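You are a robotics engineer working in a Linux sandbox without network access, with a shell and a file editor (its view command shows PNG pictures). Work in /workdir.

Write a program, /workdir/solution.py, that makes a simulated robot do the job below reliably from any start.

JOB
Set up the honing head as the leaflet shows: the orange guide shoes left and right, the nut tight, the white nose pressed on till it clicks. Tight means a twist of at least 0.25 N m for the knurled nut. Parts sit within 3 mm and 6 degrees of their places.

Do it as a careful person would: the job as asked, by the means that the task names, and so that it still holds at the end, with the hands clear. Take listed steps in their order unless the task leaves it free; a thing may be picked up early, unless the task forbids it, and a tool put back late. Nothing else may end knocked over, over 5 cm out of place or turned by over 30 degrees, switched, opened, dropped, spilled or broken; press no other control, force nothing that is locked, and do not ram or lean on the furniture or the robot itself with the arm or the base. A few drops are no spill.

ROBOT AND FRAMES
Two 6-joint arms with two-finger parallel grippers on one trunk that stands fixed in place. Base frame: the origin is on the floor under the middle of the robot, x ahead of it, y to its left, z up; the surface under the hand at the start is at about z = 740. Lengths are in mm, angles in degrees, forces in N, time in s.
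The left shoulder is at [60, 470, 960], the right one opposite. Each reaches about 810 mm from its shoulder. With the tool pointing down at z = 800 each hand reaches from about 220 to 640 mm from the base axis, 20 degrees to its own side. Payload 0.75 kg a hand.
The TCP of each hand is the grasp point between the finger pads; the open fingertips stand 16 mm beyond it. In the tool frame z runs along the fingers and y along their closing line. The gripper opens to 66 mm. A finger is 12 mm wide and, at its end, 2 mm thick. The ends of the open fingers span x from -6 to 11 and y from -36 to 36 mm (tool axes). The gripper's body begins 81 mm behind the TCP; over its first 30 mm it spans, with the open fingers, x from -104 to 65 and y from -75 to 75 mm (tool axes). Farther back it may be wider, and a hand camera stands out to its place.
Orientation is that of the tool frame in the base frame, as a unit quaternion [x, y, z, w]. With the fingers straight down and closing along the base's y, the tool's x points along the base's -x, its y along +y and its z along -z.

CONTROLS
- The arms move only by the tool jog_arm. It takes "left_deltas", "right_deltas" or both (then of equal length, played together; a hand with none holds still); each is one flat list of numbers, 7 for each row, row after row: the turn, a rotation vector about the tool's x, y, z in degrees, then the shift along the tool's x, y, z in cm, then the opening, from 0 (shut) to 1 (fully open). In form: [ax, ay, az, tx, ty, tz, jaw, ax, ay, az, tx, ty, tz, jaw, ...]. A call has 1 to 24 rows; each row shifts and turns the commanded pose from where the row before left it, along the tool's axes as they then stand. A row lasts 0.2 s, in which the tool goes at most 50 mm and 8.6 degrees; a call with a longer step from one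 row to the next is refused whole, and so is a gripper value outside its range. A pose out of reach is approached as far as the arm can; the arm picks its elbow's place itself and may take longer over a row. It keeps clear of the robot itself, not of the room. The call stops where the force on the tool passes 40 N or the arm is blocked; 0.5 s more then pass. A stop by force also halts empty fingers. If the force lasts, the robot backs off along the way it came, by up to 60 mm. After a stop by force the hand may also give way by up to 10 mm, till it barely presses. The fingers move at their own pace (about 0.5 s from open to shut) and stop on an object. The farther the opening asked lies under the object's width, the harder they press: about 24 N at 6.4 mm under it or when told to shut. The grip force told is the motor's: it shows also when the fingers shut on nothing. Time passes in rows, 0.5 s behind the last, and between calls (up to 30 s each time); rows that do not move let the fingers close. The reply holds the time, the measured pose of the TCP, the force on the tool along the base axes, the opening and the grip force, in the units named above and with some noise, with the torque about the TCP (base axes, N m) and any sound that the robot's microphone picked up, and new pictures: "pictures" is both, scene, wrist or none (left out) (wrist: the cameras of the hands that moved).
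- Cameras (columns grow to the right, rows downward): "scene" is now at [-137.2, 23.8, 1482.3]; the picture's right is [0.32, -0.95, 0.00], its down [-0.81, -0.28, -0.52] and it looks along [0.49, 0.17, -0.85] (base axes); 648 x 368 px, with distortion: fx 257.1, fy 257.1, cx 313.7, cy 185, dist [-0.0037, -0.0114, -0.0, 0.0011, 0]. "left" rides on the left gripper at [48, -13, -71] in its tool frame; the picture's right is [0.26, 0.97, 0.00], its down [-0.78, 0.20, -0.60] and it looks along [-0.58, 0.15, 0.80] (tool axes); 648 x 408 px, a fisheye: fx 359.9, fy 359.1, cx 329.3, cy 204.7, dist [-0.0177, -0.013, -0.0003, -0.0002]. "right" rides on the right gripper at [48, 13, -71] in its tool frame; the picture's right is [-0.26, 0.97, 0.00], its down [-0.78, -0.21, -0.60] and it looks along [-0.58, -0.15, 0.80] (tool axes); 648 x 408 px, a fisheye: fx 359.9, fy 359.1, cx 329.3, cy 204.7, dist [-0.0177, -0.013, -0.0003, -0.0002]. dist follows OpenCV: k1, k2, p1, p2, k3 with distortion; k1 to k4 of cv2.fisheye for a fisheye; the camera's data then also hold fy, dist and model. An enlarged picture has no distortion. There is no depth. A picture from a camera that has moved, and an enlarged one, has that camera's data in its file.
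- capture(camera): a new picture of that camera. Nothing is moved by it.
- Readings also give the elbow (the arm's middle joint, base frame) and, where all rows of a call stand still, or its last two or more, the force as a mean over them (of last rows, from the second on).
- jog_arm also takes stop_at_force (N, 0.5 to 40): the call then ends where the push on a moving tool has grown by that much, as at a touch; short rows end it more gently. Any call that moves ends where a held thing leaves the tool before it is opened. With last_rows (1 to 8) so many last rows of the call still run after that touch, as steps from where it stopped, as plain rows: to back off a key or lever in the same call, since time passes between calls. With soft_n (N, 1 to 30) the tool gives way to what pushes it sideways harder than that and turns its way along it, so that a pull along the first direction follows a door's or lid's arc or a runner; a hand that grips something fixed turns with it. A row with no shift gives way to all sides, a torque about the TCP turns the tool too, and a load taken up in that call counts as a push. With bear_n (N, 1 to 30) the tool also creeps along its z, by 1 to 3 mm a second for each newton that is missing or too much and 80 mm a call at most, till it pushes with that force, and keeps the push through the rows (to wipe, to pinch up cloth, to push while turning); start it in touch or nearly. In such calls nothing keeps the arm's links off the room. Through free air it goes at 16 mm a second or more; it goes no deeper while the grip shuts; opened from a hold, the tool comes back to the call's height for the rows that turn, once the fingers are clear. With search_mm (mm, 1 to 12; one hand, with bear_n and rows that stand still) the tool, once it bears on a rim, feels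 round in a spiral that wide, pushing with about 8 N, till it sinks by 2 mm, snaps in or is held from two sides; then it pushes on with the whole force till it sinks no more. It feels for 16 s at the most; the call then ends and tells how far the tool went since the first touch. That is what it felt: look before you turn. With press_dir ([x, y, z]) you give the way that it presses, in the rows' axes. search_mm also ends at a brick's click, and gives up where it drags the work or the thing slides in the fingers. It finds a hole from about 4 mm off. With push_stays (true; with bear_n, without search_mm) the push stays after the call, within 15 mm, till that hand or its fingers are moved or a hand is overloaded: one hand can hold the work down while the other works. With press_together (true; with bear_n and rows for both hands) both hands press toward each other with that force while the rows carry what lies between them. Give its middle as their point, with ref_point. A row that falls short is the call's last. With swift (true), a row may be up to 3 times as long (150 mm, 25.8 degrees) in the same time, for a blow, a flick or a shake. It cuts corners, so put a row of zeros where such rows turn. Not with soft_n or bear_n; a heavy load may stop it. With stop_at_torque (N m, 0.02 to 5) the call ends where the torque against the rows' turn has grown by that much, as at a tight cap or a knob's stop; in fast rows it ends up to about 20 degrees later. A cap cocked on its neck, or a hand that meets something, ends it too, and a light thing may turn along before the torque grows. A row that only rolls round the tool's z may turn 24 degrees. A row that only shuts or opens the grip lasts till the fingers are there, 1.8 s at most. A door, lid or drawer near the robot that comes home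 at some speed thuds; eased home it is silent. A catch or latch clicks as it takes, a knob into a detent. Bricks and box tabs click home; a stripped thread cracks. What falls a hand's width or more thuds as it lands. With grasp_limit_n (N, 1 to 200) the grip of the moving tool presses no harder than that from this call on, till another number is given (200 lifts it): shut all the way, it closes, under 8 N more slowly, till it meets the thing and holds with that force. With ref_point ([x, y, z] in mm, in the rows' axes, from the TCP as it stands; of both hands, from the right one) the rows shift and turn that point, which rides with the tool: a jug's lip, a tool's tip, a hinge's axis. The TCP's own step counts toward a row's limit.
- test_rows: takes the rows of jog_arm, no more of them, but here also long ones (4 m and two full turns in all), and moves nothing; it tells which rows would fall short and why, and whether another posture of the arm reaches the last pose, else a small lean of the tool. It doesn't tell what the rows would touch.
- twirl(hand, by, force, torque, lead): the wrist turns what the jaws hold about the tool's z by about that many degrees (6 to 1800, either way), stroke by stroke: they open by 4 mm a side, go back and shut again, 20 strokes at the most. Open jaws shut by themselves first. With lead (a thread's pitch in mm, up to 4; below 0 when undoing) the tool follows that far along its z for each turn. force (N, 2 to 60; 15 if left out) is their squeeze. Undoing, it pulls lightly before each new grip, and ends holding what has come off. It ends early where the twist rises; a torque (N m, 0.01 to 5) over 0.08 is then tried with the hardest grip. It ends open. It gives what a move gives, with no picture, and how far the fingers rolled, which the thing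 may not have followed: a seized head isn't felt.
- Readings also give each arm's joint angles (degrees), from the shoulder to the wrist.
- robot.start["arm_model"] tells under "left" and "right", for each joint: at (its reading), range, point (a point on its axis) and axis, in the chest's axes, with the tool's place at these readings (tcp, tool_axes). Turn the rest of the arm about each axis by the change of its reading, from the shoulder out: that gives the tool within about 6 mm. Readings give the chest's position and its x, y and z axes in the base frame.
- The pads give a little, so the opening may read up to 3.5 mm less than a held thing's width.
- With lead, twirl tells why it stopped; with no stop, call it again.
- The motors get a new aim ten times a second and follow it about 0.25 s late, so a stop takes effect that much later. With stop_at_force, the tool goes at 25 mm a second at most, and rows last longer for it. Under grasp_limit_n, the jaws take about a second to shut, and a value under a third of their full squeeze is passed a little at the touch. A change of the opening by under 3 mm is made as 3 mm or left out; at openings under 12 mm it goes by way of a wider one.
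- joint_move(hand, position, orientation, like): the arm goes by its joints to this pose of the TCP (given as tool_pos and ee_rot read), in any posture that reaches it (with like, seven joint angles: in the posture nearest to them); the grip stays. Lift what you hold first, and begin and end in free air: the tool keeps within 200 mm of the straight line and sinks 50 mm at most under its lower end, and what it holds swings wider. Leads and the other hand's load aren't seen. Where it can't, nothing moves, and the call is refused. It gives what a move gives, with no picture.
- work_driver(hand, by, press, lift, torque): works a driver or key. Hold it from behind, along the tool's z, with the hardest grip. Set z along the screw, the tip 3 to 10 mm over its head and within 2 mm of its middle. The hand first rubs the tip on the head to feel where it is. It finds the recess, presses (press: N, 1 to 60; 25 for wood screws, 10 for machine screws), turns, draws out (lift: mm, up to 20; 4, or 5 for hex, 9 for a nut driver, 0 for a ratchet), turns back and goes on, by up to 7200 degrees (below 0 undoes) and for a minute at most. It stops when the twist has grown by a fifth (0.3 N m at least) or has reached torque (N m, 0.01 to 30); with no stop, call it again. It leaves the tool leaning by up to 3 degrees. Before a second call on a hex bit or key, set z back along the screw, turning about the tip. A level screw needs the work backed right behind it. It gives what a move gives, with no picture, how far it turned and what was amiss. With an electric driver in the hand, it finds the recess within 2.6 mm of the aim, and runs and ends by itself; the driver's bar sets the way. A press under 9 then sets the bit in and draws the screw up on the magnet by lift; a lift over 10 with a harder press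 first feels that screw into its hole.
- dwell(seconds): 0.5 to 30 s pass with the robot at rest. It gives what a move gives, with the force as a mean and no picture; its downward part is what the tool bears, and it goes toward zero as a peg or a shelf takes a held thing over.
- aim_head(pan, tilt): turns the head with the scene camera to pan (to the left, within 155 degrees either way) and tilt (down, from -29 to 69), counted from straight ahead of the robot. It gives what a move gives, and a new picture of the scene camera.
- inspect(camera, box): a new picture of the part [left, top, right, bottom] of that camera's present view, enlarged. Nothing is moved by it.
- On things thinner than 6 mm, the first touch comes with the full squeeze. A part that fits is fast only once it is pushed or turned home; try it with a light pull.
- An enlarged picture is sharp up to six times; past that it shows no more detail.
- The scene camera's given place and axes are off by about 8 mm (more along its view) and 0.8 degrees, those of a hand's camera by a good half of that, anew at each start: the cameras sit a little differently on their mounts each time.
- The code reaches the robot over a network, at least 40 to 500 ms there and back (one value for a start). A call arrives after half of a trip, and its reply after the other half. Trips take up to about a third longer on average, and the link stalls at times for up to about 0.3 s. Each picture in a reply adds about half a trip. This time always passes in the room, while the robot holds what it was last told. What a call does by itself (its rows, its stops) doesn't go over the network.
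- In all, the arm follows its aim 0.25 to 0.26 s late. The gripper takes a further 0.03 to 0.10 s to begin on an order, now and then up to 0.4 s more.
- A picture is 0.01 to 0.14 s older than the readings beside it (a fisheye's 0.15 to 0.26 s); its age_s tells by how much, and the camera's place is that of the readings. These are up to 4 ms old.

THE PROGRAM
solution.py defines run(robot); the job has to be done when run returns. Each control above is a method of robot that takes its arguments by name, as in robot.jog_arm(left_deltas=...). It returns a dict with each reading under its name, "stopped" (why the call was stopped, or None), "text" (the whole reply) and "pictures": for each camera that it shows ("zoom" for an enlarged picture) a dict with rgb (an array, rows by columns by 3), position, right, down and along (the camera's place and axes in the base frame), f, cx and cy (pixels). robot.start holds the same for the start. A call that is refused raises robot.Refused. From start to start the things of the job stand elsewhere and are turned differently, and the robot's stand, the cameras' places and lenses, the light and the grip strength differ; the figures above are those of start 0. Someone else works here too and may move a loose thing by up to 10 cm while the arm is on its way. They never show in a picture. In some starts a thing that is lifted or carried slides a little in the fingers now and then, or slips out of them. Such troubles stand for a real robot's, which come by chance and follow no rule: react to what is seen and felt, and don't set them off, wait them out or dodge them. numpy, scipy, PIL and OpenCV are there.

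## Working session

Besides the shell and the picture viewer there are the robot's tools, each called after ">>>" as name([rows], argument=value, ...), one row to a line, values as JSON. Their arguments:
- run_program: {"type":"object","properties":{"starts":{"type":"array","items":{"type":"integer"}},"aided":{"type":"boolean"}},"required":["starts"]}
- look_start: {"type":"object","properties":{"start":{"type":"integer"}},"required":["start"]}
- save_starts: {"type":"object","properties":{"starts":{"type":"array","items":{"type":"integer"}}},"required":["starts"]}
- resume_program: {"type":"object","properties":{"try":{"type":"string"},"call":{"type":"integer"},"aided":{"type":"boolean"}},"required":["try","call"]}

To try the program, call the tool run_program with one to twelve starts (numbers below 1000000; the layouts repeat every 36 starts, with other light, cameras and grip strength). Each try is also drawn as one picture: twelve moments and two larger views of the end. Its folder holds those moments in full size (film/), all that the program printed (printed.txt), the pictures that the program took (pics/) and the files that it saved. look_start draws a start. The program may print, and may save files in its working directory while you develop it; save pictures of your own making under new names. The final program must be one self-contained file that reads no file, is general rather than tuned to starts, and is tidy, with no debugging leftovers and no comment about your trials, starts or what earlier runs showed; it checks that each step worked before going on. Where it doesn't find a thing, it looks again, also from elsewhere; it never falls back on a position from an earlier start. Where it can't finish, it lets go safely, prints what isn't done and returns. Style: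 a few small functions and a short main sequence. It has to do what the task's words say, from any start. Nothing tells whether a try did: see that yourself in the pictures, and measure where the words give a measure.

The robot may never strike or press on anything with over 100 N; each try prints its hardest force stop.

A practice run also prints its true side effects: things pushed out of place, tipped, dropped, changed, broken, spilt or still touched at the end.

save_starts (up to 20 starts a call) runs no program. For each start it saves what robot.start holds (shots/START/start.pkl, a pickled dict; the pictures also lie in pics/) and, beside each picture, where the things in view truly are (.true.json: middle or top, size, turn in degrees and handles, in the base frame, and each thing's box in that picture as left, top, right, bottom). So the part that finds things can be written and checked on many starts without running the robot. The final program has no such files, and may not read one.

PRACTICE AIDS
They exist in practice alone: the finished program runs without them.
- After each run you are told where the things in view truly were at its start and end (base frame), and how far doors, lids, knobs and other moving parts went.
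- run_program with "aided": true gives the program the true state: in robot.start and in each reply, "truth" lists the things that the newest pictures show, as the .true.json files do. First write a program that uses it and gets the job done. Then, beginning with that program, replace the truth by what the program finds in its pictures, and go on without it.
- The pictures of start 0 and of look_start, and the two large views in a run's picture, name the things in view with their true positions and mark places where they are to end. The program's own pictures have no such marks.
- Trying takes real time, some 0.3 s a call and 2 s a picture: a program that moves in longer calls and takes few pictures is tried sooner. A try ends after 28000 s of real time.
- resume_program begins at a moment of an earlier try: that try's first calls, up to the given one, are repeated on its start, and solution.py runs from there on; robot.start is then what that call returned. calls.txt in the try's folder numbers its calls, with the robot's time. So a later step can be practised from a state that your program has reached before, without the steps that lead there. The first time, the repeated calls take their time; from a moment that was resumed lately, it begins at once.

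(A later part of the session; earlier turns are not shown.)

```bash
cd /workdir && sed -n 1320,1669p solution.py; cat dbg.py
```

```text
    cell.stand, cell.rack, cell.holder = fixtures
    face = [(-9.3, y, z) for y in (-2, 0, 2) for z in (30, 40, 50)]
    pockets = sorted((cell.rack @ shift(y=y, z=4) for y in POCKETS),
                     key=lambda T: -np.divide(*picture.colour(apply(T, face))[:2]))
    holes = [cell.holder @ shift(y=y, z=4) @ spin(89) for y in HOLES[::-1]]
    for part, T in zip(cell.parts[1:], pockets + holes):
        part.pose = part.home = T
    for view in HEAD_VIEWS:
        cell.scan(view)
        if all(part.pose is not None for part in cell.parts):
            break
    else:
        raise Trouble("the rings, the nut and the nose aren't all found")
    cell.travel(cell.left, cell.beside(BEARING, 38, 20, 215))
    cell.vantage([cell.left.hand])
    for arm in cell.arms:
        cell.view(arm, apply(cell.stand, [[0, 0, 30], [0, 0, 110]]))


def pick(cell, arm, part, grip):
    """Take a part, looking at it again and again as the hand comes nearer."""
    cell.park(cell.other(arm))
    arm.jaw = part.opening(grip)
    cell.travel(arm, part.pose @ grip @ shift(z=-90))
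    slotted = lean(part.twins(part.pose)[0]) < 35 and any(
        apart(part.shape, part.pose, *thing) < 0 for thing in ((RACK, cell.rack), (HOLDER, cell.holder)))
    sighted = cell.orient(arm, part.middle)
    grip = cell.look(arm, part, grip, 8 if slotted and sighted else 25)
    arm.move(part.pose @ grip @ shift(z=-36))
    grip = cell.look(arm, part, grip, 6)
    arm.move(shift(z=10) @ part.pose @ grip)
    arm.settle(shift(z=9) @ part.pose @ grip, 1.2, 3)
    arm.lower(part.pose @ grip, 3.5)
    grip = cell.look(arm, part, grip, 4)
    arm.settle(part.pose @ grip, 1.0, 1.5)
    held = inv(arm.hand) @ part.pose
    arm.grip(0)
    if not -4.5 < arm.width - part.across(grip) < 1.5:
        raise Trouble(f"the fingers missed the {part.name}")
    arm.held = held
    if slotted:
        arm.rise(shift(z=30) @ arm.hand, 6)
    arm.move(shift(z=20 if slotted else 35) @ arm.hand, stride=8)
    if not cell.look_held(arm, part, part.phases):
        raise Trouble(f"the {part.name} isn't seen in the fingers")


def release(arm, opening):
    arm.unload()
    arm.grip(opening)
    arm.held = None
    arm.rise(shift(z=12) @ arm.hand, 6)
    arm.move(shift(z=40) @ arm.hand, 15)


def over(cell, part, z, held=None):
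    """The left hand's pose that holds the part over its seat, at a height over the table."""
    grip = inv(cell.left.held if held is None else held)
    T = cell.stand @ shift(z=z - part.seat[2, 3]) @ part.seat
    if part.round:
        T = T @ spin(BEARING - heading((T @ grip)[:, 2]))
    return T @ grip


def seat_grips(cell, part):
    """The grips with which the left hand can bring the part to its seat."""
    def room(grip):
        return min(15, cell.left.room(*[over(cell, part, part.entry + z, inv(grip)) for z in (35, 0, -25)]))
    if part.round:
        return [part.grip(turn, 30) for turn in range(0, 360, 15)]
    grips = [part.grip(turn, tilt) for turn in range(0, 360, 90) for tilt in (25, 30, 35, 40)]
    return [max(grips, key=lambda grip: room(grip) + 0.1 * lean(grip))]


def easiest(cell, part, T, tilts):
    """The arm, the pose of the part and the grip that get at it most easily, and how easily."""
    ways = [(arm, twin, grip) for twin in part.twins(T) for grip in part.grips(twin, tilts) for arm in cell.arms
            if tilts is FLAT_TILTS or PALM.lowest(grip) > 12.5]
    return max(((way, cell.ease(way[0], part, *way[1:]) + 0.05 * (lean(way[2]) - 150)) for way in ways),
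               key=lambda pair: pair[1], default=(None, -200))


def free_place(cell, arm, part):
    """Where an arm can stand the part that it holds for the left hand to take; failing that, lay it for a better grip.

    Gives the pose in which the part is let go, in which a squat one may lean, and that in which it comes to rest.
    """
    grip, grips = inv(arm.held), seat_grips(cell, part)
    roll = heading(grip[:, 2]) if part.round else 90 * round(heading(grip[:, 2]) / 90)
    spots = sorted(product(range(280, 480, 25), range(-270, 131, 25)), key=lambda xy: size(np.subtract(xy, (370, -20))))
    spots = [np.r_[xy, TABLE] for xy in spots
             if min(apart(part.shape, shift(*xy, TABLE), *thing) for thing in cell.things(part)) > 40]
    for slope, places, next_ease in ((0, spots, lambda T: max(cell.ease(cell.left, part, T, g) for g in grips)),
                                     (90, spots[::4], lambda T: easiest(cell, part, T, (50, -45))[1]),
                                     (90, spots, lambda T: 20)):
        extra = np.clip(150 - lean(grip) - slope, 0, 12 if slope else 35) * (part.shape.height < 30)
        for place in places:
            ways = [[part.resting(spin(yaw) @ pitch(slope + more) @ spin(-roll), place) for more in (extra, 0)]
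                    for yaw in range(0, 360, 15)]
            ways = [(way, cell.ease(arm, part, way[0], grip)) for way in ways if lean(way[0] @ grip) > 121]
            way, ease = best((way, min(ease, next_ease(way[1]))) for way, ease in ways if ease > 6)
            if ease > 6:
                return way
    raise Trouble(f"there is no free place for the {part.name}")


def set_down(cell, arm, part):
    """Put the part that is in the hand on the table, at a free place."""
    cell.park(cell.other(arm))
    place, rest = free_place(cell, arm, part)
    cell.travel(arm, shift(z=25) @ place @ inv(arm.held), part)
    cell.look_held(arm, part)
    goal = place @ inv(arm.held)
    arm.move(shift(z=10) @ goal)
    if arm.lower(shift(z=-18) @ goal, 2.5, arm.held[:3, 3]):
        raise Trouble(f"the table isn't felt under the {part.name}")
    part.pose = shift(*gap(place, arm.hand @ arm.held)[:2]) @ rest
    release(arm, part.opening(inv(arm.held), 10))


def fetch(cell, part):
    """Get the part into the left hand, after standing it where that hand can take it if need be."""
    grips = seat_grips(cell, part)
    for _ in range(5):
        T = part.pose = part.twins(part.pose)[0]
        grip, ease = best((grip, cell.ease(cell.left, part, T, grip) - 0.02 * abs(heading((T @ grip)[:, 2]) - BEARING))
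                          for grip in grips)
        if ease > 3 and lean(T) < 15:
            return pick(cell, cell.left, part, grip)
        ways = []
        for tilts in (*UPRIGHT_TILTS, FLAT_TILTS):
            ways.append(easiest(cell, part, T, tilts))
            if ways[-1][1] > 2:
                break
        way, ease = best(ways)
        if ease < -10:
            break
        arm, part.pose, grip = way
        pick(cell, arm, part, grip)
        set_down(cell, arm, part)
    raise Trouble(f"the hands can't get at the {part.name}")


def thread(cell, part):
    """Bring the part that is in the left hand over its seat, and its lower end down past the rim.

    A ring that cocks on the rim is left there: it drops home when it is let go, or else is taken anew.
    """
    left, entry, nudge = cell.left, part.entry, shift()
    top = max([NECK_TOP] + [other.seat[2, 3] + other.shape.height for other in cell.parts if other.seated])
    off_neck = shift(*3 * unit(cell.stand[:3, :2] @ part.seat[:2, 3]))
    cell.travel(left, off_neck @ over(cell, part, top + 20), part)
    cell.vantage([over(cell, part, entry + z) for z in (50, 0, -35)])
    cell.watch(part)
    for attempt in range(10):
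        if left.room(over(cell, part, entry + 10), over(cell, part, entry - 5)) < 0:
            raise Trouble(f"the {part.name} has swung too far in the fingers")
        left.move(off_neck @ over(cell, part, np.clip(part.pose[2, 3] - TABLE + 5, entry + 9, top + 12)))
        left.lower(off_neck @ over(cell, part, entry + 7), 6, apply(left.held, part.tip))
        cell.watch(part)
        tip = apply(left.held, part.tip)
        left.settle(nudge @ over(cell, part, entry + 6), 1.5, 3, tip)
        left.lower(nudge @ over(cell, part, entry + 2), 3, tip)
        left.settle(nudge @ over(cell, part, entry + 1.8), 0.35, 1.3, tip)
        left.lower(nudge @ over(cell, part, entry - 5.5), 2.5, tip)
        cell.watch(part)
        off = apply(part.pose, part.tip) - apply(cell.stand @ part.seat, part.tip)
        if lean(part.pose) > COCKED:
            if part.ring:
                return
        elif size(off[:2]) < 2.5 and off[2] + part.seat[2, 3] < entry - 3:
            return
        nudge = shift(*polar(0.15 * attempt, 137 * attempt)[0] - 0.6 * unit(off[:2]))
    raise Trouble(f"the {part.name} doesn't go in")


def let_down(cell, part):
    """Lower the threaded part as far as the fingers can go along, and let it go."""
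    left = cell.left
    opening = part.opening(inv(left.held), 5)
    lowest = THREAD_TOP - 1 if part.shape is NUT else part.seat[2, 3] + 1
    depth = next((z for z in np.arange(lowest, part.entry) if cell.clearance(over(cell, part, z), opening, part) > 2.5),
                 part.entry)
    if lean(part.pose) < COCKED:
        left.lower(over(cell, part, depth), 6, apply(left.held, part.tip), 10)
    release(left, opening)


def inspect_seat(cell, part):
    """Look from two sides how far over its seat the part stands; None if it isn't there."""
    left, aside = cell.left, cell.beside(BEARING, 80, 20, 185)
    left.jaw = 66
    if size(left.hand[:3, 3] - aside[:3, 3]) > 150:
        cell.travel(left, aside)
    else:
        left.move(aside)
    if size((cell.right.hand - cell.stand)[:2, 3]) > 230:
        cell.vantage([shift(z=z) @ cell.beside(BEARING, 0, 25, 110) for z in (-60, 0, 80)] + [aside])
    return cell.height_over_seat(part, cell.arms)


def press(cell, part, force):
    """Push the part down by its top, with the edge of the shut fingertips."""
    left, edge = cell.left, [5, 0, 0]
    top = apply(part.pose, part.shape.cloud[part.shape.cloud[:, 2] > part.shape.height - 0.3])
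    points = top[::5] if part.ring else [top.mean(0)]
    goals = [aim(BEARING, 25, point) @ shift(*np.negative(edge)) for point in points]
    goal = max(goals, key=lambda T: T[2, 3] + 10 * min(cell.clearance(T, 0, part) - 1, 0))
    left.grip(0)
    cell.travel(left, shift(z=14) @ goal)
    cell.view(left, [goal[:3, 3]])
    left.settle(shift(z=4) @ goal, 0.8, 2, edge)
    left.lower(shift(z=-4) @ goal, 2.5, edge)
    left.jog([], 20, bear_n=force, soft_n=3, press_dir=(-left.read[2, :3]).tolist())
    left.jog(rows_between(left.command, shift(z=40 + 2 * force) @ left.command, 15))
    left.move(shift(z=max(0, TABLE + 200 - left.hand[2, 3])) @ left.hand)


def wrench(arm, way):
    """Turn on a seated nut in small steps along the way; gives the greatest twist that is felt."""
    peak = 0
    for A, B in zip(way, way[1:]):
        arm.jog([arm.reading_for(B) @ inv(arm.reading_for(A)) @ arm.command])
        peak = max(peak, arm.roll_torque)
        if peak > FIRM:
            break
    return peak


def tighten(cell, nut):
    """Run the nut down its thread, a quarter turn with each grip, and pull it tight; twice if the fingers slip."""
    left, z, stiff, twists = cell.left, THREAD_TOP, False, [0]

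    def arc(start, end, step):
        return [cell.beside(azimuth, 0, 32, z + 5.5) for azimuth in np.arange(start, end + step / 2, step)]
    cell.park(cell.right)
    left.jaw = 54
    cell.travel(left, shift(z=15) @ arc(5, 5, 1)[0])
    for stroke in range(30):
        height = cell.height_over_seat(nut, [left])
        if height is not None:
            z = np.clip(RING_TOP + height + 0.3, RING_TOP, z + 0.3)
        left.settle(arc(5, 5, 1)[0], 1.5, 1.5)
        left.grip(0)
        if abs(left.width - nut.width) > 4:
            raise Trouble("the fingers missed the nut")
        if z < RING_TOP + 1.5 and (stiff or stroke > 19):
            twists.append(wrench(left, arc(5, -47, -4)))
        else:
            try:
                left.sweep(arc(-2.5, -85, -7.5), stop_at_torque=0.3)
                stiff = False
            except Stopped:
                stiff = True
        left.grip(54)
        if twists[-1] > FIRM or min(twists[-2:]) > TIGHT:
            left.move(shift(z=70) @ left.hand, 15)
            return
        left.sweep(arc(heading(left.hand[:, 2]) + 7.5, 0, 7.5) + arc(5, 5, 1))
    raise Trouble("the nut doesn't get tight")


def drive_home(cell, part):
    """Press a threaded part down if it stands too high; True once it is seen home.

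    The nut is home on top of its thread. The black ring lies too close by the body to be pressed.
    """
    limit = 2.2 + (THREAD_TOP - RING_TOP if part.shape is NUT else 0)
    for force in *{NOSE: (20, 25, 30), BLACK: ()}.get(part.shape, (5, 10, 15)), None:
        height = inspect_seat(cell, part)
        if height is None or lean(part.pose) > COCKED or height > part.entry - part.seat[2, 3] - 3:
            break
        clicked = any("snap" in sound or "click" in sound for sound in cell.left.heard)
        if height < limit and (clicked or part.shape is not NOSE):
            return True
        if force:
            press(cell, part, force)
    return False


def let_go(cell, part):
    """Put down what a hand still holds, and draw the hands up."""
    def holds(arm):
        return arm.held is not None and abs(arm.width - part.across(inv(arm.held))) < 6
    for arm in cell.arms:
        try:
            if arm.held is not None:
                part.pose = arm.hand @ arm.held
                arm.jog([], 3)
            if holds(arm):
                set_down(cell, arm, part)
        except Trouble:
            if holds(arm):
                arm.lower(shift(z=TABLE - arm.hand[2, 3]) @ arm.hand, 6)
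        arm.held = None
        arm.grip(min(66, arm.width + 12))
        arm.jog(rows_between(arm.command, shift(z=max(0, TABLE + 190 - arm.hand[2, 3])) @ arm.command, 20))
        arm.untwist()


def recover(cell, part):
    """After a slip or a miss, see where the part has got to; True if it is home on the stand."""
    let_go(cell, part)
    last, hidden = part.pose, part.shape is SPRING
    by_stand = size((part.middle - cell.stand[:3, 3])[:2]) < 60
    if by_stand and not hidden and inspect_seat(cell, part) is not None:
        return drive_home(cell, part)
    part.pose = last
    if cell.find(part):
        return False
    if by_stand and hidden:
        return True
    raise Trouble(f"the {part.name} isn't found")


def mount(cell, part):
    """Put one part in its place. The spring can't be seen there; the cone's height tells that it is in."""
    cell.before = cell.scan()
    for attempt in range(14):
        try:
            if attempt == 0 or not recover(cell, part):
                fetch(cell, part)
                cell.left.heard.clear()
                thread(cell, part)
                let_down(cell, part)
                if part.shape is not SPRING and not drive_home(cell, part):
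                    raise Trouble(f"the {part.name} isn't home")
            if part.shape is NUT:
                tighten(cell, part)
            part.pose, part.seated = cell.stand @ part.seat, True
            return
        except Trouble as trouble:
            print(f"At the {part.name}: {trouble}.")
    let_go(cell, part)
    raise Trouble(f"the {part.name} can't be put in its place")


def run(robot):
    cell = Cell(robot)
    try:
        survey(cell)
        for part in cell.parts:
            mount(cell, part)
    except Trouble as trouble:
        print(f"Giving up: {trouble}.")
    missing = [part.name for part in cell.parts if not part.seated]
    print("Not fitted: " + ", ".join(missing) if missing else "The honing head is set up.")
    for arm in cell.arms:
        with suppress(Trouble):
            cell.park(arm)


import time, pickle, os
import builtins
_out = open('log.txt', 'w', buffering=1)
say = builtins.print
def print(*a): builtins.print(*a, file=_out)
np.set_printoptions(precision=2, suppress=True, linewidth=200)
_locate, _count = locate, [0]
def overlay(pic, items):
    im = (255 * (pic.rgb / 255) ** 0.7).astype(np.uint8)
    for (shape, T, others), c in zip(items, [(255, 0, 255), (0, 255, 255), (255, 255, 0)] * 5):
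        P, _ = pic.visible(shape, T, others)
        for u in pic.project(apply(T, P))[0] if len(P) else []:
            cv2.circle(im, tuple(int(a) for a in np.round(u * 16)), 13, c, -1, cv2.LINE_AA, 4)
    return im
def locate(pictures, shape, guess, about, information, radius, others=(), turns=(0,), depths=(0,)):
    t = time.process_time()
    T, score = _locate(pictures, shape, guess, about, information, radius, others, turns, depths)
    _count[0] += 1
    name = next((k for k, v in globals().items() if v is shape), 'HEAD' if isinstance(shape, Assembly) else '?')
    print(f'  L{_count[0]} {name} s={score:.2f} r={radius:.0f} d={apply(T @ inv(guess), about) - about} w={np.degrees(gap(guess, T)[3:])} {time.process_time() - t:.1f}s')
    pickle.dump(dict(name=name, T=T, guess=guess, members=[(next(k for k, v in globals().items() if v is a), b) for a, b in getattr(shape, 'members', [])], pics=[dict(T=p.T, k=p.k, h=int(p.rgb.sum()), cover=[(getattr(a, 'width', None), b) for a, b in p.cover]) for p in pictures],
                     others=[(next(k for k, v in globals().items() if v is a), b) for a, b in others]), open(f'L{_count[0]:03d}.pkl', 'wb'))
    for k, pic in enumerate(pictures):
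        cv2.imwrite(f'L{_count[0]:03d}{"abc"[k]}.jpg', overlay(pic, [(shape, T, others)])[..., ::-1], [1, 88])
    return T, score
_jog = Arm.jog
VERBOSE = [False]
LOG = []
def jog(self, path, hold=2, **options):
    c0, r0, s0 = self.command, self.read, self.slack
    try: r = _jog(self, path, hold, **options)
    except Stopped as e:
        print(f"    {self.side[0]} #{self.robot.n} STOPPED at {self.hand[:3, 3].round(1)} F {self.reply[self.side + '_wrist_force']} w {self.width}", e); raise
    for l in r['text'].splitlines():
        if l.startswith('heard'): print('   HEARD', self.robot.n, l)
    c = (path or [c0])[-1]
    LOG.append(dict(side=self.side, t=r['t'], c0=c0, c=c, r0=r0, read=self.read, q=self.joints, s0=s0, n=len(path), F=r[self.side + '_wrist_force'], M=r[self.side + '_moment'], w=self.width))
    if r['stopped'] or VERBOSE[0]:
        print(f"    {self.side[0]} #{self.robot.n} at {self.hand[:3, 3].round(1)} cmd {gap(c0, c)[:3].round(1)} s {(self.slack / PLAY).round(1)} F {r[self.side + '_wrist_force']} {self.push} w {self.width}", r['stopped'] or '')
    return r
Arm.jog = jog
_settle = Arm.settle
def settle(self, goal, *a, **k):
    t = self.reply['t']; n = self.robot.n
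    ok = _settle(self, goal, *a, **k)
    g = gap(self.hand, goal)
    print(f"  settle {self.side[0]} {ok} calls {self.robot.n - n} #{self.robot.n} miss {g[:3]} {np.degrees(g[3:]).round(1)} q {self.joints.round()}")
    return ok
Arm.settle = settle
_lower = Arm.lower
def lower(self, goal, *a, **k):
    n = self.robot.n
    ok = _lower(self, goal, *a, **k)
    g = gap(self.hand, goal)
    print(f"  lower {self.side[0]} {ok} calls {self.robot.n - n} #{self.robot.n} miss {g[:3]} {np.degrees(g[3:]).round(1)} push {self.push}")
    return ok
Arm.lower = lower
class Counting:
    def __init__(s, robot): s._r = robot; s.n = 0; s.start = robot.start; s.Refused = robot.Refused; s.truth = {}
    def __getattr__(s, name):
        def f(**k):
            s.n += 1
            r = getattr(s._r, name)(**k); s.last = r
            return r
        return f
def truth(robot, name):
    t = robot.start['truth']
    return [x for x in (t if isinstance(t, list) else t['things']) if x['name'] == name]
def plain(o):
    return {k: v for k, v in o.__dict__.items() if v is None or isinstance(v, (np.ndarray, float, int, bool, str))}
def checkpoint(cell, tag):
    st = {k: v for k, v in cell.robot.start.items() if k != 'pictures'}
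    st['pictures'] = {k: {a: b for a, b in v.items() if a != 'rgb'} for k, v in cell.robot.start['pictures'].items()}
    d = dict(n=cell.robot.n, start=st, cell=plain(cell), arms=[plain(a) for a in cell.arms], parts=[plain(p) for p in cell.parts])
    pickle.dump(d, open(f'ck_{tag}.pkl', 'wb')); print('CHECKPOINT', tag, 'call', cell.robot.n, 't', cell.robot.last['t'] if 't' in cell.robot.last else '')
def restore(robot, blob):
    import base64, zlib
    d = pickle.loads(zlib.decompress(base64.b64decode(blob)))
    now = robot.start; robot.start = d['start']; robot.n = d['n']
    cell = Cell(robot); cell.__dict__.update(d['cell'])
    for a, s in zip(cell.arms, d['arms']): a.__dict__.update(s); a.reply = now
    for q, p in zip(cell.parts, d['parts']):
        q.pose, q.fixture, q.seated = p['pose'], p['fixture'], p['seated']
    return cell
_init, _k = Picture.__init__, [0]
def init(self, data):
    _init(self, data); self.k = _k[0]; _k[0] += 1
Picture.__init__ = init
_fs = fingers_shape
def fingers_shape(width):
    s = _fs(width); s.width = width; return s

import traceback
def desc(T): return f"{T[:3,3].round(1)} az {heading(T[:,2]):.0f} t {180-lean(T):.0f} {'low' if T[2,0]<0 else 'up'}"
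CELL = [None]
def traced(f, before=None, after=None):
    def g(*a, **k):
        n = CELL[0].robot.n if CELL[0] else 0
        if before: print(f'>{f.__name__} #{n}', before(*a, **k))
        t = time.process_time()
        r = f(*a, **k)
        if after: print(f'<{f.__name__} #{CELL[0].robot.n}', after(r, *a, **k), f'{time.process_time() - t:.0f}s')
        return r
    return g
pick = traced(pick, lambda c, a, p, g: f"{p.name} {a.side} part {p.middle.round(1)} lean {lean(p.pose):.0f} hand {desc(p.pose @ g)} g{180 - lean(g):.0f} e{c.ease(a, p, p.pose, g):.0f}",
              lambda r, c, a, p, g: f"w {a.width} F {a.reply[a.side + '_grasp_force']} held {inv(a.held)[:3, 3]} {np.degrees(gap(g, inv(a.held))[3:])}")
free_place = traced(free_place, None, lambda T, c, a, p: f"{T[0][:3, 3].round()} lean {lean(T[0]):.0f} rest {lean(T[1]):.0f} hand {desc(T[0] @ inv(a.held))}")
set_down = traced(set_down, None, lambda r, c, a, p: p.middle)
thread = traced(thread, lambda c, p: p.name, lambda r, c, p: '')
press = traced(press, lambda c, p, f: f"{p.name} {f}")
wrench = traced(wrench, None, lambda r, a, w: f"{r:.2f}")
Cell.height_over_seat = traced(Cell.height_over_seat, None, lambda r, c, p, arms: f"{p.name} {r} {gap(c.stand @ p.seat, p.pose)[:3]} lean {lean(p.pose):.1f}")
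def _w(r, c, p):
    g = gap(c.stand @ p.seat, p.pose); return f"{apply(inv(c.stand @ p.seat) @ p.pose, p.tip) - p.tip - [0, 0, p.entry - p.seat[2, 3]]} {np.degrees(g[3:5])}"
Cell.watch = traced(Cell.watch, None, _w)
Cell.find = traced(Cell.find, lambda c, p: f"{p.name} {p.middle}", lambda r, c, p: f"{r} {p.middle} lean {lean(p.pose):.0f}")
Cell.scan = traced(Cell.scan, None, lambda r, c, *a: [None if p.pose is None else p.pose[:2, 3].round().tolist() for p in c.parts if p.colour and not p.seated])
changes = traced(changes, None, lambda r, a, b: [p[:2].round().tolist() for p in r])
def _s(r, picture, part, place, others):
    _count[0] += 1; T = r[0]
    cv2.imwrite(f'S{_count[0]:03d}.jpg', overlay(picture, [(part.shape, T, others)])[..., ::-1], [1, 88])
    pickle.dump(dict(k=CELL[0].parts.index(part), place=place, home=part.home, T=T, pics=[dict(T=picture.T, k=picture.k, h=int(picture.rgb.sum()), cover=[(getattr(a, 'width', None), b) for a, b in picture.cover])],
                     others=[(next(k for k, v in globals().items() if v is a), b) for a, b in others]), open(f'S{_count[0]:03d}.pkl', 'wb'))
    return f"S{_count[0]} place {place.round()} sure {r[1]:.2f} at {apply(T, part.shape.middle).round()} lean {lean(T):.0f}"
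spot = traced(spot, None, _s)
_mount = mount
def mount(cell, part):
    print('MOUNT', part.name, cell.robot.n); _mount(cell, part); checkpoint(cell, f'done{cell.parts.index(part)}')
_cinit = Cell.__init__
def cinit(self, robot):
    CELL[0] = self; _cinit(self, robot)
Cell.__init__ = cinit
_run = run
def run(robot):
    VERBOSE[0] = True
    try: _run(Counting(robot))
    except Exception:
        print('CRASH', traceback.format_exc()); raise
    finally:
        _out.flush(); say(''.join(l for l in open('log.txt') if l.startswith(('At the', 'Giving', 'Not fitted', 'The honing', 'FORCED'))), 'calls', CELL[0].robot.n)
```

```bash
cd /workdir && mkdir -p old/r39 && cp solution.py kin.py vis.py shapes.py arm.py part.py cell.py work.py old/r39/ && ./mk.sh dbg.py
```

```text
(no output)
```

>>> run_program(starts=[82,83,84,85,86,87,88,89,90,91,92,93])

```text
start 82: the program ran to its end; ended at 1966 s after 1229 calls; force stops 0; side effects: none; picture: runs/039_start82/film.png
truly, at the start (base frame, mm): lower keeper ring middle [340.0, 96.0, 745.0], turned -115.0 degrees; honing stone middle [580.0, -88.0, 774.0], turned 180.0 degrees; honing stone middle [580.0, -133.0, 774.0], turned 180.0 degrees; honing stone middle [580.0, -178.0, 774.0], turned 180.0 degrees; honing stone middle [580.0, -223.0, 774.0], turned 180.0 degrees; guide shoe middle [580.0, -268.0, 774.0], turned 180.0 degrees; guide shoe middle [580.0, -313.0, 774.0], turned 180.0 degrees; return spring middle [620.0, 262.0, 767.0], turned -90.0 degrees; feed cone middle [620.0, 218.0, 775.0], turned -90.0 degrees; upper keeper ring middle [467.0, 302.0, 745.0], turned -57.0 degrees; knurled nut middle [437.0, -77.0, 746.0], turned -84.0 degrees; pilot nose middle [349.0,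 -102.0, 753.0], turned -123.0 degrees
truly, at the end (base frame, mm): lower keeper ring middle [550.0, 50.0, 785.0], turned -51.0 degrees; honing stone middle [570.0, 38.0, 820.0], turned -30.0 degrees; honing stone middle [529.0, 62.0, 820.0], turned 149.0 degrees; honing stone middle [530.0, 38.0, 820.0], turned -151.0 degrees; guide shoe middle [550.0, 73.0, 820.0], turned 91.0 degrees; guide shoe middle [550.0, 26.0, 820.0], turned -90.0 degrees; return spring middle [550.0, 51.0, 813.0], turned -106.0 degrees; feed cone middle [550.0, 50.0, 867.0], turned -85.0 degrees; upper keeper ring middle [550.0, 50.0, 856.0], turned -21.0 degrees; knurled nut middle [550.0, 50.0, 867.0], turned -81.0 degrees; pilot nose middle [550.0, 50.0, 897.0], turned -103.0 degrees
The honing head is set up.
 calls 1229

start 83: the program ran to its end; ended at 2378 s after 1315 calls; force stops 0; side effects: none; picture: runs/039_start83/film.png
truly, at the start (base frame, mm): lower keeper ring middle [485.0, 198.0, 745.0], turned -91.0 degrees; honing stone middle [580.0, -88.0, 774.0], turned -180.0 degrees; honing stone middle [580.0, -132.0, 774.0], turned -180.0 degrees; honing stone middle [580.0, -177.0, 774.0], turned -180.0 degrees; honing stone middle [580.0, -223.0, 774.0], turned -180.0 degrees; guide shoe middle [580.0, -268.0, 774.0], turned -180.0 degrees; guide shoe middle [580.0, -312.0, 774.0], turned -180.0 degrees; return spring middle [620.0, 262.0, 767.0], turned -90.0 degrees; feed cone middle [620.0, 218.0, 775.0], turned -90.0 degrees; upper keeper ring middle [459.0, 284.0, 745.0], turned -60.0 degrees; knurled nut middle [441.0, 21.0, 746.0], turned -54.0 degrees; pilot nose middle [434.0, -117.0, 753.0], turned -100.0 degrees
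truly, at the end (base frame, mm): lower keeper ring middle [550.0, 50.0, 785.0], turned -51.0 degrees; honing stone middle [571.0, 38.0, 820.0], turned -30.0 degrees; honing stone middle [529.0, 38.0, 820.0], turned -149.0 degrees; honing stone middle [529.0, 62.0, 820.0], turned 149.0 degrees; guide shoe middle [550.0, 73.0, 820.0], turned 88.0 degrees; guide shoe middle [550.0, 26.0, 820.0], turned -90.0 degrees; return spring middle [550.0, 51.0, 813.0], turned -99.0 degrees; feed cone middle [550.0, 50.0, 867.0], turned -84.0 degrees; upper keeper ring middle [551.0, 51.0, 856.0], turned 0.0 degrees; knurled nut middle [550.0, 50.0, 867.0], turned -86.0 degrees; pilot nose middle [550.0, 50.0, 897.0], turned -89.0 degrees
At the red ring: the red ring isn't where it was.
The honing head is set up.
 calls 1315

start 84: the program ran to its end; ended at 2249 s after 1290 calls; force stops 0; side effects: none; picture: runs/039_start84/film.png
truly, at the start (base frame, mm): lower keeper ring middle [450.0, 141.0, 745.0], turned -69.0 degrees; honing stone middle [580.0, -88.0, 774.0], turned -180.0 degrees; honing stone middle [580.0, -132.0, 774.0], turned -180.0 degrees; honing stone middle [580.0, -177.0, 774.0], turned -180.0 degrees; honing stone middle [580.0, -223.0, 774.0], turned -180.0 degrees; guide shoe middle [580.0, -268.0, 774.0], turned -180.0 degrees; guide shoe middle [580.0, -312.0, 774.0], turned -180.0 degrees; return spring middle [620.0, 262.0, 767.0], turned -90.0 degrees; feed cone middle [620.0, 218.0, 775.0], turned -90.0 degrees; upper keeper ring middle [368.0, 221.0, 745.0], turned -90.0 degrees; knurled nut middle [451.0, -45.0, 746.0], turned -105.0 degrees; pilot nose middle [472.0, -178.0, 753.0], turned -55.0 degrees
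truly, at the end (base frame, mm): lower keeper ring middle [550.0, 50.0, 785.0], turned -111.0 degrees; honing stone middle [571.0, 38.0, 820.0], turned -30.0 degrees; honing stone middle [529.0, 62.0, 820.0], turned 150.0 degrees; honing stone middle [530.0, 38.0, 820.0], turned -150.0 degrees; guide shoe middle [550.0, 27.0, 820.0], turned -92.0 degrees; guide shoe middle [550.0, 74.0, 820.0], turned 90.0 degrees; return spring middle [549.0, 50.0, 813.0], turned -97.0 degrees; feed cone middle [550.0, 50.0, 867.0], turned -78.0 degrees; upper keeper ring middle [550.0, 50.0, 856.0], turned -13.0 degrees; knurled nut middle [550.0, 50.0, 867.0], turned -108.0 degrees; pilot nose middle [550.0, 50.0, 897.0], turned -80.0 degrees
The honing head is set up.
 calls 1290

start 85: the program ran to its end; ended at 2108 s after 1331 calls; force stops 0; side effects: none; picture: runs/039_start85/film.png
truly, at the start (base frame, mm): lower keeper ring middle [469.0, 205.0, 745.0], turned -91.0 degrees; honing stone middle [580.0, -88.0, 774.0], turned 180.0 degrees; honing stone middle [580.0, -133.0, 774.0], turned 180.0 degrees; honing stone middle [580.0, -178.0, 774.0], turned 180.0 degrees; honing stone middle [580.0, -223.0, 774.0], turned 180.0 degrees; guide shoe middle [580.0, -268.0, 774.0], turned 180.0 degrees; guide shoe middle [580.0, -313.0, 774.0], turned 180.0 degrees; return spring middle [620.0, 262.0, 767.0], turned -90.0 degrees; feed cone middle [620.0, 218.0, 775.0], turned -90.0 degrees; upper keeper ring middle [454.0, 298.0, 745.0], turned -127.0 degrees; knurled nut middle [356.0, -33.0, 746.0], turned -127.0 degrees; pilot nose middle [463.0, -101.0, 753.0], turned -111.0 degrees
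truly, at the end (base frame, mm): lower keeper ring middle [550.0, 50.0, 785.0], turned -56.0 degrees; honing stone middle [570.0, 38.0, 820.0], turned -29.0 degrees; honing stone middle [529.0, 62.0, 820.0], turned 150.0 degrees; honing stone middle [529.0, 38.0, 820.0], turned -150.0 degrees; guide shoe middle [550.0, 27.0, 820.0], turned -90.0 degrees; guide shoe middle [550.0, 73.0, 820.0], turned 90.0 degrees; return spring middle [549.0, 50.0, 813.0], turned -94.0 degrees; feed cone middle [550.0, 50.0, 867.0], turned -84.0 degrees; upper keeper ring middle [551.0, 50.0, 856.0], turned -95.0 degrees; knurled nut middle [550.0, 50.0, 867.0], turned -81.0 degrees; pilot nose middle [550.0, 50.0, 897.0], turned -118.0 degrees
At the stone: stopped in row 8 (left hand): the held thing left the tool; the commanded pose is now the measured one.
The honing head is set up.
 calls 1331

start 86: the program ran to its end; ended at 2140 s after 1353 calls; force stops 0; side effects: none; picture: runs/039_start86/film.png
truly, at the start (base frame, mm): lower keeper ring middle [451.0, 150.0, 745.0], turned -74.0 degrees; honing stone middle [580.0, -88.0, 774.0], turned -180.0 degrees; honing stone middle [580.0, -132.0, 774.0], turned -180.0 degrees; honing stone middle [580.0, -177.0, 774.0], turned -180.0 degrees; honing stone middle [580.0, -223.0, 774.0], turned -180.0 degrees; guide shoe middle [580.0, -268.0, 774.0], turned -180.0 degrees; guide shoe middle [580.0, -312.0, 774.0], turned -180.0 degrees; return spring middle [620.0, 262.0, 767.0], turned -90.0 degrees; feed cone middle [620.0, 218.0, 775.0], turned -90.0 degrees; upper keeper ring middle [469.0, 273.0, 745.0], turned -77.0 degrees; knurled nut middle [467.0, -49.0, 746.0], turned -88.0 degrees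; pilot nose middle [341.0, -63.0, 753.0], turned -83.0 degrees
truly, at the end (base frame, mm): lower keeper ring middle [550.0, 50.0, 785.0], turned -33.0 degrees; honing stone middle [530.0, 38.0, 820.0], turned -151.0 degrees; honing stone middle [530.0, 62.0, 820.0], turned 149.0 degrees; honing stone middle [571.0, 38.0, 820.0], turned -30.0 degrees; guide shoe middle [550.0, 73.0, 820.0], turned 90.0 degrees; guide shoe middle [550.0, 27.0, 820.0], turned -89.0 degrees; return spring middle [550.0, 50.0, 813.0], turned -92.0 degrees; feed cone middle [550.0, 50.0, 867.0], turned -87.0 degrees; upper keeper ring middle [550.0, 50.0, 856.0], turned -49.0 degrees; knurled nut middle [550.0, 50.0, 867.0], turned -148.0 degrees; pilot nose middle [550.0, 50.0, 897.0], turned -42.0 degrees
The honing head is set up.
 calls 1353

start 87: the program ran to its end; ended at 2097 s after 1317 calls; force stops 0; side effects: none; picture: runs/039_start87/film.png
truly, at the start (base frame, mm): lower keeper ring middle [494.0, 195.0, 745.0], turned -77.0 degrees; honing stone middle [580.0, -88.0, 774.0], turned -180.0 degrees; honing stone middle [580.0, -132.0, 774.0], turned -180.0 degrees; honing stone middle [580.0, -177.0, 774.0], turned -180.0 degrees; honing stone middle [580.0, -223.0, 774.0], turned -180.0 degrees; guide shoe middle [580.0, -268.0, 774.0], turned -180.0 degrees; guide shoe middle [580.0, -312.0, 774.0], turned -180.0 degrees; return spring middle [620.0, 262.0, 767.0], turned -90.0 degrees; feed cone middle [620.0, 218.0, 775.0], turned -90.0 degrees; upper keeper ring middle [546.0, 325.0, 745.0], turned -103.0 degrees; knurled nut middle [372.0, -23.0, 746.0], turned -62.0 degrees; pilot nose middle [461.0, -105.0, 753.0], turned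 -83.0 degrees
truly, at the end (base frame, mm): lower keeper ring middle [550.0, 50.0, 785.0], turned -41.0 degrees; honing stone middle [530.0, 38.0, 820.0], turned -150.0 degrees; honing stone middle [570.0, 38.0, 820.0], turned -30.0 degrees; honing stone middle [530.0, 62.0, 820.0], turned 147.0 degrees; guide shoe middle [550.0, 74.0, 820.0], turned 90.0 degrees; guide shoe middle [550.0, 26.0, 820.0], turned -90.0 degrees; return spring middle [550.0, 50.0, 813.0], turned -92.0 degrees; feed cone middle [550.0, 50.0, 867.0], turned -81.0 degrees; upper keeper ring middle [551.0, 50.0, 856.0], turned -83.0 degrees; knurled nut middle [550.0, 50.0, 867.0], turned -82.0 degrees; pilot nose middle [550.0, 50.0, 897.0], turned -91.0 degrees
At the guide shoe: stopped in row 9 (left hand): the held thing left the tool; the commanded pose is now the measured one.
At the stone: stopped in row 4 (right hand): the held thing left the tool; the commanded pose is now the measured one.
The honing head is set up.
 calls 1317

start 88: the program ran to its end; ended at 1959 s after 1315 calls; force stops 0; side effects: none; picture: runs/039_start88/film.png
truly, at the start (base frame, mm): lower keeper ring middle [468.0, 158.0, 745.0], turned -55.0 degrees; honing stone middle [580.0, -88.0, 774.0], turned 180.0 degrees; honing stone middle [580.0, -133.0, 774.0], turned 180.0 degrees; honing stone middle [580.0, -178.0, 774.0], turned 180.0 degrees; honing stone middle [580.0, -223.0, 774.0], turned 180.0 degrees; guide shoe middle [580.0, -268.0, 774.0], turned 180.0 degrees; guide shoe middle [580.0, -313.0, 774.0], turned 180.0 degrees; return spring middle [620.0, 262.0, 767.0], turned -90.0 degrees; feed cone middle [620.0, 218.0, 775.0], turned -90.0 degrees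; upper keeper ring middle [515.0, 281.0, 745.0], turned -70.0 degrees; knurled nut middle [443.0, -96.0, 746.0], turned -98.0 degrees; pilot nose middle [539.0, -142.0, 753.0], turned -106.0 degrees
truly, at the end (base frame, mm): lower keeper ring middle [550.0, 50.0, 785.0], turned -20.0 degrees; honing stone middle [571.0, 38.0, 820.0], turned -30.0 degrees; honing stone middle [530.0, 38.0, 820.0], turned -150.0 degrees; honing stone middle [529.0, 62.0, 820.0], turned 149.0 degrees; guide shoe middle [550.0, 74.0, 820.0], turned 90.0 degrees; guide shoe middle [550.0, 26.0, 820.0], turned -90.0 degrees; return spring middle [549.0, 50.0, 813.0], turned -95.0 degrees; feed cone middle [550.0, 50.0, 867.0], turned -85.0 degrees; upper keeper ring middle [550.0, 50.0, 856.0], turned -23.0 degrees; knurled nut middle [550.0, 50.0, 867.0], turned -127.0 degrees; pilot nose middle [550.0, 50.0, 897.0], turned -115.0 degrees
The honing head is set up.
 calls 1315

start 89: the program ran to its end; ended at 2268 s after 1251 calls; force stops 0; side effects: none; picture: runs/039_start89/film.png
truly, at the start (base frame, mm): lower keeper ring middle [418.0, 139.0, 745.0], turned -62.0 degrees; honing stone middle [580.0, -88.0, 774.0], turned 180.0 degrees; honing stone middle [580.0, -133.0, 774.0], turned 180.0 degrees; honing stone middle [580.0, -178.0, 774.0], turned 180.0 degrees; honing stone middle [580.0, -223.0, 774.0], turned 180.0 degrees; guide shoe middle [580.0, -268.0, 774.0], turned 180.0 degrees; guide shoe middle [580.0, -313.0, 774.0], turned 180.0 degrees; return spring middle [620.0, 262.0, 767.0], turned -90.0 degrees; feed cone middle [620.0, 218.0, 775.0], turned -90.0 degrees; upper keeper ring middle [505.0, 347.0, 745.0], turned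 -68.0 degrees; knurled nut middle [429.0, -5.0, 746.0], turned -92.0 degrees; pilot nose middle [405.0, -113.0, 753.0], turned -76.0 degrees
truly, at the end (base frame, mm): lower keeper ring middle [550.0, 50.0, 785.0], turned -101.0 degrees; honing stone middle [529.0, 62.0, 820.0], turned 150.0 degrees; honing stone middle [529.0, 38.0, 820.0], turned -150.0 degrees; honing stone middle [571.0, 38.0, 820.0], turned -30.0 degrees; guide shoe middle [550.0, 26.0, 820.0], turned -89.0 degrees; guide shoe middle [550.0, 73.0, 820.0], turned 91.0 degrees; return spring middle [550.0, 51.0, 813.0], turned -114.0 degrees; feed cone middle [550.0, 50.0, 867.0], turned -80.0 degrees; upper keeper ring middle [550.0, 50.0, 856.0], turned -52.0 degrees; knurled nut middle [550.0, 50.0, 867.0], turned -119.0 degrees; pilot nose middle [550.0, 50.0, 897.0], turned -53.0 degrees
At the guide shoe: stopped in row 4 (right hand): the held thing left the tool; the commanded pose is now the measured one.
The honing head is set up.
 calls 1251

start 90: the program ran to its end; ended at 1929 s after 1281 calls; force stops 0; side effects: none; picture: runs/039_start90/film.png
truly, at the start (base frame, mm): lower keeper ring middle [420.0, 71.0, 745.0], turned -57.0 degrees; honing stone middle [580.0, -88.0, 774.0], turned 180.0 degrees; honing stone middle [580.0, -133.0, 774.0], turned 180.0 degrees; honing stone middle [580.0, -178.0, 774.0], turned 180.0 degrees; honing stone middle [580.0, -223.0, 774.0], turned 180.0 degrees; guide shoe middle [580.0, -268.0, 774.0], turned 180.0 degrees; guide shoe middle [580.0, -313.0, 774.0], turned 180.0 degrees; return spring middle [620.0, 262.0, 767.0], turned -90.0 degrees; feed cone middle [620.0, 218.0, 775.0], turned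 -90.0 degrees; upper keeper ring middle [522.0, 212.0, 745.0], turned -117.0 degrees; knurled nut middle [415.0, -76.0, 746.0], turned -70.0 degrees; pilot nose middle [369.0, -152.0, 753.0], turned -116.0 degrees
truly, at the end (base frame, mm): lower keeper ring middle [550.0, 50.0, 785.0], turned -100.0 degrees; honing stone middle [530.0, 38.0, 820.0], turned -148.0 degrees; honing stone middle [529.0, 62.0, 820.0], turned 150.0 degrees; honing stone middle [570.0, 38.0, 820.0], turned -32.0 degrees; guide shoe middle [550.0, 26.0, 820.0], turned -90.0 degrees; guide shoe middle [550.0, 73.0, 820.0], turned 91.0 degrees; return spring middle [549.0, 50.0, 813.0], turned -95.0 degrees; feed cone middle [550.0, 50.0, 867.0], turned -81.0 degrees; upper keeper ring middle [551.0, 50.0, 856.0], turned -87.0 degrees; knurled nut middle [550.0, 50.0, 867.0], turned -68.0 degrees; pilot nose middle [550.0, 50.0, 897.0], turned -98.0 degrees
At the guide shoe: stopped in row 7 (left hand): the held thing left the tool; the commanded pose is now the measured one.
At the nose: the nose isn't where it was.
The honing head is set up.
 calls 1281

start 91: the program ran to its end; ended at 2087 s after 1347 calls; force stops 0; side effects: none; picture: runs/039_start91/film.png
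truly, at the start (base frame, mm): lower keeper ring middle [532.0, 164.0, 745.0], turned -70.0 degrees; honing stone middle [580.0, -88.0, 774.0], turned -180.0 degrees; honing stone middle [580.0, -132.0, 774.0], turned -180.0 degrees; honing stone middle [580.0, -177.0, 774.0], turned -180.0 degrees; honing stone middle [580.0, -223.0, 774.0], turned -180.0 degrees; guide shoe middle [580.0, -268.0, 774.0], turned -180.0 degrees; guide shoe middle [580.0, -312.0, 774.0], turned -180.0 degrees; return spring middle [620.0, 262.0, 767.0], turned -90.0 degrees; feed cone middle [620.0, 218.0, 775.0], turned -90.0 degrees; upper keeper ring middle [535.0, 337.0, 745.0], turned -121.0 degrees; knurled nut middle [369.0, 25.0, 746.0], turned -104.0 degrees; pilot nose middle [335.0, -60.0, 753.0], turned -62.0 degrees
truly, at the end (base frame, mm): lower keeper ring middle [550.0, 50.0, 785.0], turned -41.0 degrees; honing stone middle [571.0, 62.0, 820.0], turned 30.0 degrees; honing stone middle [530.0, 62.0, 820.0], turned 150.0 degrees; honing stone middle [570.0, 38.0, 820.0], turned -28.0 degrees; honing stone middle [529.0, 38.0, 820.0], turned -150.0 degrees; guide shoe middle [550.0, 26.0, 820.0], turned -90.0 degrees; guide shoe middle [550.0, 74.0, 820.0], turned 90.0 degrees; return spring middle [549.0, 50.0, 813.0], turned -112.0 degrees; feed cone middle [550.0, 50.0, 867.0], turned -80.0 degrees; upper keeper ring middle [550.0, 50.0, 856.0], turned -82.0 degrees; knurled nut middle [550.0, 50.0, 867.0], turned 128.0 degrees; pilot nose middle [550.0, 50.0, 897.0], turned -10.0 degrees
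The honing head is set up.
 calls 1347

start 92: the program ran to its end; ended at 2042 s after 1265 calls; force stops 0; side effects: none; picture: runs/039_start92/film.png
truly, at the start (base frame, mm): lower keeper ring middle [454.0, 150.0, 745.0], turned -107.0 degrees; honing stone middle [580.0, -88.0, 774.0], turned -180.0 degrees; honing stone middle [580.0, -132.0, 774.0], turned -180.0 degrees; honing stone middle [580.0, -177.0, 774.0], turned -180.0 degrees; honing stone middle [580.0, -223.0, 774.0], turned -180.0 degrees; guide shoe middle [580.0, -268.0, 774.0], turned -180.0 degrees; guide shoe middle [580.0, -312.0, 774.0], turned -180.0 degrees; return spring middle [620.0, 262.0, 767.0], turned -90.0 degrees; feed cone middle [620.0, 218.0, 775.0], turned -90.0 degrees; upper keeper ring middle [490.0, 298.0, 745.0], turned -58.0 degrees; knurled nut middle [371.0, -51.0, 746.0], turned -82.0 degrees; pilot nose middle [388.0, -115.0, 753.0], turned -77.0 degrees
truly, at the end (base frame, mm): lower keeper ring middle [550.0, 50.0, 785.0], turned -68.0 degrees; honing stone middle [529.0, 62.0, 820.0], turned 150.0 degrees; honing stone middle [530.0, 39.0, 820.0], turned -150.0 degrees; honing stone middle [570.0, 38.0, 820.0], turned -31.0 degrees; guide shoe middle [550.0, 26.0, 820.0], turned -90.0 degrees; guide shoe middle [550.0, 74.0, 820.0], turned 90.0 degrees; return spring middle [550.0, 51.0, 813.0], turned -102.0 degrees; feed cone middle [550.0, 50.0, 867.0], turned -86.0 degrees; upper keeper ring middle [551.0, 50.0, 856.0], turned -26.0 degrees; knurled nut middle [550.0, 50.0, 867.0], turned -151.0 degrees; pilot nose middle [550.0, 50.0, 897.0], turned -85.0 degrees
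At the nose: the nose isn't where it was.
The honing head is set up.
 calls 1265

start 93: the program ran to its end; ended at 2330 s after 1296 calls; force stops 0; side effects: none; picture: runs/039_start93/film.png
truly, at the start (base frame, mm): lower keeper ring middle [399.0, 160.0, 745.0], turned -103.0 degrees; honing stone middle [580.0, -88.0, 774.0], turned 180.0 degrees; honing stone middle [580.0, -133.0, 774.0], turned 180.0 degrees; honing stone middle [580.0, -178.0, 774.0], turned 180.0 degrees; honing stone middle [580.0, -223.0, 774.0], turned 180.0 degrees; guide shoe middle [580.0, -268.0, 774.0], turned 180.0 degrees; guide shoe middle [580.0, -313.0, 774.0], turned 180.0 degrees; return spring middle [620.0, 262.0, 767.0], turned -90.0 degrees; feed cone middle [620.0, 218.0, 775.0], turned -90.0 degrees; upper keeper ring middle [440.0, 322.0, 745.0], turned -64.0 degrees; knurled nut middle [501.0, -73.0, 746.0], turned -96.0 degrees; pilot nose middle [398.0, -71.0, 753.0], turned -75.0 degrees
truly, at the end (base frame, mm): lower keeper ring middle [550.0, 50.0, 785.0], turned -149.0 degrees; honing stone middle [530.0, 61.0, 820.0], turned 149.0 degrees; honing stone middle [529.0, 38.0, 820.0], turned -151.0 degrees; honing stone middle [570.0, 38.0, 820.0], turned -30.0 degrees; guide shoe middle [550.0, 74.0, 820.0], turned 91.0 degrees; guide shoe middle [550.0, 27.0, 820.0], turned -91.0 degrees; return spring middle [550.0, 51.0, 813.0], turned -101.0 degrees; feed cone middle [550.0, 50.0, 867.0], turned -83.0 degrees; upper keeper ring middle [550.0, 50.0, 856.0], turned -24.0 degrees; knurled nut middle [550.0, 50.0, 867.0], turned 15.0 degrees; pilot nose middle [550.0, 50.0, 897.0], turned -60.0 degrees
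At the stone: stopped in row 8 (left hand): the held thing left the tool; the commanded pose is now the measured one.
The honing head is set up.
 calls 1296
```

```bash
cd /workdir; for k in 82 83 84 85 86 87 88 89 90 91 92 93; do echo "== $k"; grep -E "^<wrench|HEARD|^>press|STOPPED" runs/039_start$k/log.txt | cut -c1-150; grep -E "^<height_over_seat" runs/039_start$k/log.txt | grep -E " stone " | awk '{print $4}' | cut -c1-5 | tr '\n' ' '; echo; done
```

```text
== 82
    l #1110 STOPPED at [539.4  56.9 866.9] F [-9.1, 10.7, 0.1] w 38.2 stopped in row 3 (left hand): the torque grew by the amount asked; the commanded
<wrench #1126 0.58 0s
>press #1195 nose 20
   HEARD 1220 heard: snap
-0.30 0.774 -0.35 0.275 
== 83
    l #1135 STOPPED at [517.6  47.  865.9] F [-9.8, 12.5, -0.8] w 38.1 stopped in row 3 (left hand): the torque grew by the amount asked; the commande
<wrench #1158 0.41 0s
<wrench #1177 0.45 0s
>press #1284 nose 20
   HEARD 1306 heard: snap
0.120 1.118 -0.25 0.155 
== 84
    l #1133 STOPPED at [552.3  45.3 868.4] F [-10.5, 13.0, -0.9] w 38.1 stopped in row 3 (left hand): the torque grew by the amount asked; the command
<wrench #1155 0.53 0s
<wrench #1174 0.51 0s
>press #1260 nose 20
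   HEARD 1281 heard: snap
1.377 0.912 -0.19 0.268 
== 85
    l #512 STOPPED at [382.1  49.5 829. ] F [-2.9, 2.1, -0.1] w 0.0 stopped in row 8 (left hand): the held thing left the tool; the commanded pose is 
    l #1183 STOPPED at [525.1  55.1 867.2] F [-6.2, 9.3, -2.6] w 38.3 stopped in row 3 (left hand): the torque grew by the amount asked; the commanded
<wrench #1203 0.61 0s
>press #1304 nose 20
   HEARD 1322 heard: snap
-0.30 0.642 -0.29 0.148 
== 86
    l #1211 STOPPED at [531.2  74.5 867.8] F [-1.4, 3.2, -0.4] w 38.1 stopped in row 8 (left hand): the torque grew by the amount asked; the commanded
<wrench #1231 0.51 0s
<wrench #1252 0.54 0s
>press #1324 nose 20
   HEARD 1344 heard: snap
-0.25 0.850 -0.28 0.193 
== 87
    l #149 STOPPED at [299.9  -0.1 831. ] F [1.2, -2.2, -0.1] w 0.0 stopped in row 9 (left hand): the held thing left the tool; the commanded pose is 
    r #607 STOPPED at [ 582.7 -227.4  814.7] F [-1.2, -1.0, -1.2] w 0.0 stopped in row 4 (right hand): the held thing left the tool; the commanded pos
    l #1170 STOPPED at [559.8  47.8 868.7] F [-6.1, 10.2, -3.1] w 38.4 stopped in row 3 (left hand): the torque grew by the amount asked; the commande
<wrench #1190 0.44 0s
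<wrench #1208 0.42 0s
>press #1289 nose 20
   HEARD 1308 heard: snap
-0.22 -0.28 0.005 0.103 
== 88
    l #1180 STOPPED at [546.   48.4 868.1] F [10.8, -5.2, 3.3] w 38.3 stopped in row 14 (left hand): the torque grew by the amount asked; the commande
<wrench #1188 0.68 0s
>press #1295 nose 20
   HEARD 1306 heard: snap
-0.16 0.880 0.069 0.193 
== 89
    r #237 STOPPED at [ 577.3 -269.5  819.7] F [0.6, 0.2, 0.7] w 0.0 stopped in row 4 (right hand): the held thing left the tool; the commanded pose i
    l #1154 STOPPED at [554.6  47.8 868.7] F [-7.2, 9.2, -0.2] w 38.0 stopped in row 4 (left hand): the torque grew by the amount asked; the commanded
<wrench #1167 0.65 0s
>press #1220 nose 20
   HEARD 1242 heard: snap
0.996 1.037 0.032 0.269 
== 90
    l #157 STOPPED at [328.6   2.6 827.6] F [3.0, -4.2, 0.2] w 0.0 stopped in row 7 (left hand): the held thing left the tool; the commanded pose is n
    l #1163 STOPPED at [537.4  62.5 867.1] F [11.5, -4.8, 2.5] w 37.9 stopped in row 14 (left hand): the torque grew by the amount asked; the commande
<wrench #1171 0.70 0s
>press #1250 nose 20
   HEARD 1272 heard: snap
-0.20 -0.08 -0.18 0.008 
== 91
    l #1203 STOPPED at [555.6  43.7 867.4] F [-9.7, 9.9, 0.4] w 38.4 stopped in row 3 (left hand): the torque grew by the amount asked; the commanded 
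<wrench #1222 0.55 0s
<wrench #1240 0.53 0s
>press #1315 nose 20
   HEARD 1338 heard: snap
-0.28 0.639 -0.28 -0.07 
== 92
    l #1112 STOPPED at [563.   55.6 867.6] F [1.8, -0.7, 0.5] w 38.0 stopped in row 7 (left hand): the torque grew by the amount asked; the commanded 
<wrench #1130 0.53 0s
<wrench #1150 0.53 0s
>press #1234 nose 20
   HEARD 1256 heard: snap
0.272 -0.02 -0.10 0.300 
== 93
    l #573 STOPPED at [324.   27.8 826.1] F [0.8, -2.0, 0.3] w 0.0 stopped in row 8 (left hand): the held thing left the tool; the commanded pose is n
    l #1180 STOPPED at [539.6  44.1 868.5] F [-3.6, 2.1, -1.1] w 38.2 stopped in row 15 (left hand): the torque grew by the amount asked; the commande
<wrench #1187 0.55 0s
>press #1269 nose 20
   HEARD 1287 heard: snap
-0.18 0.621 -0.25 0.084 
```

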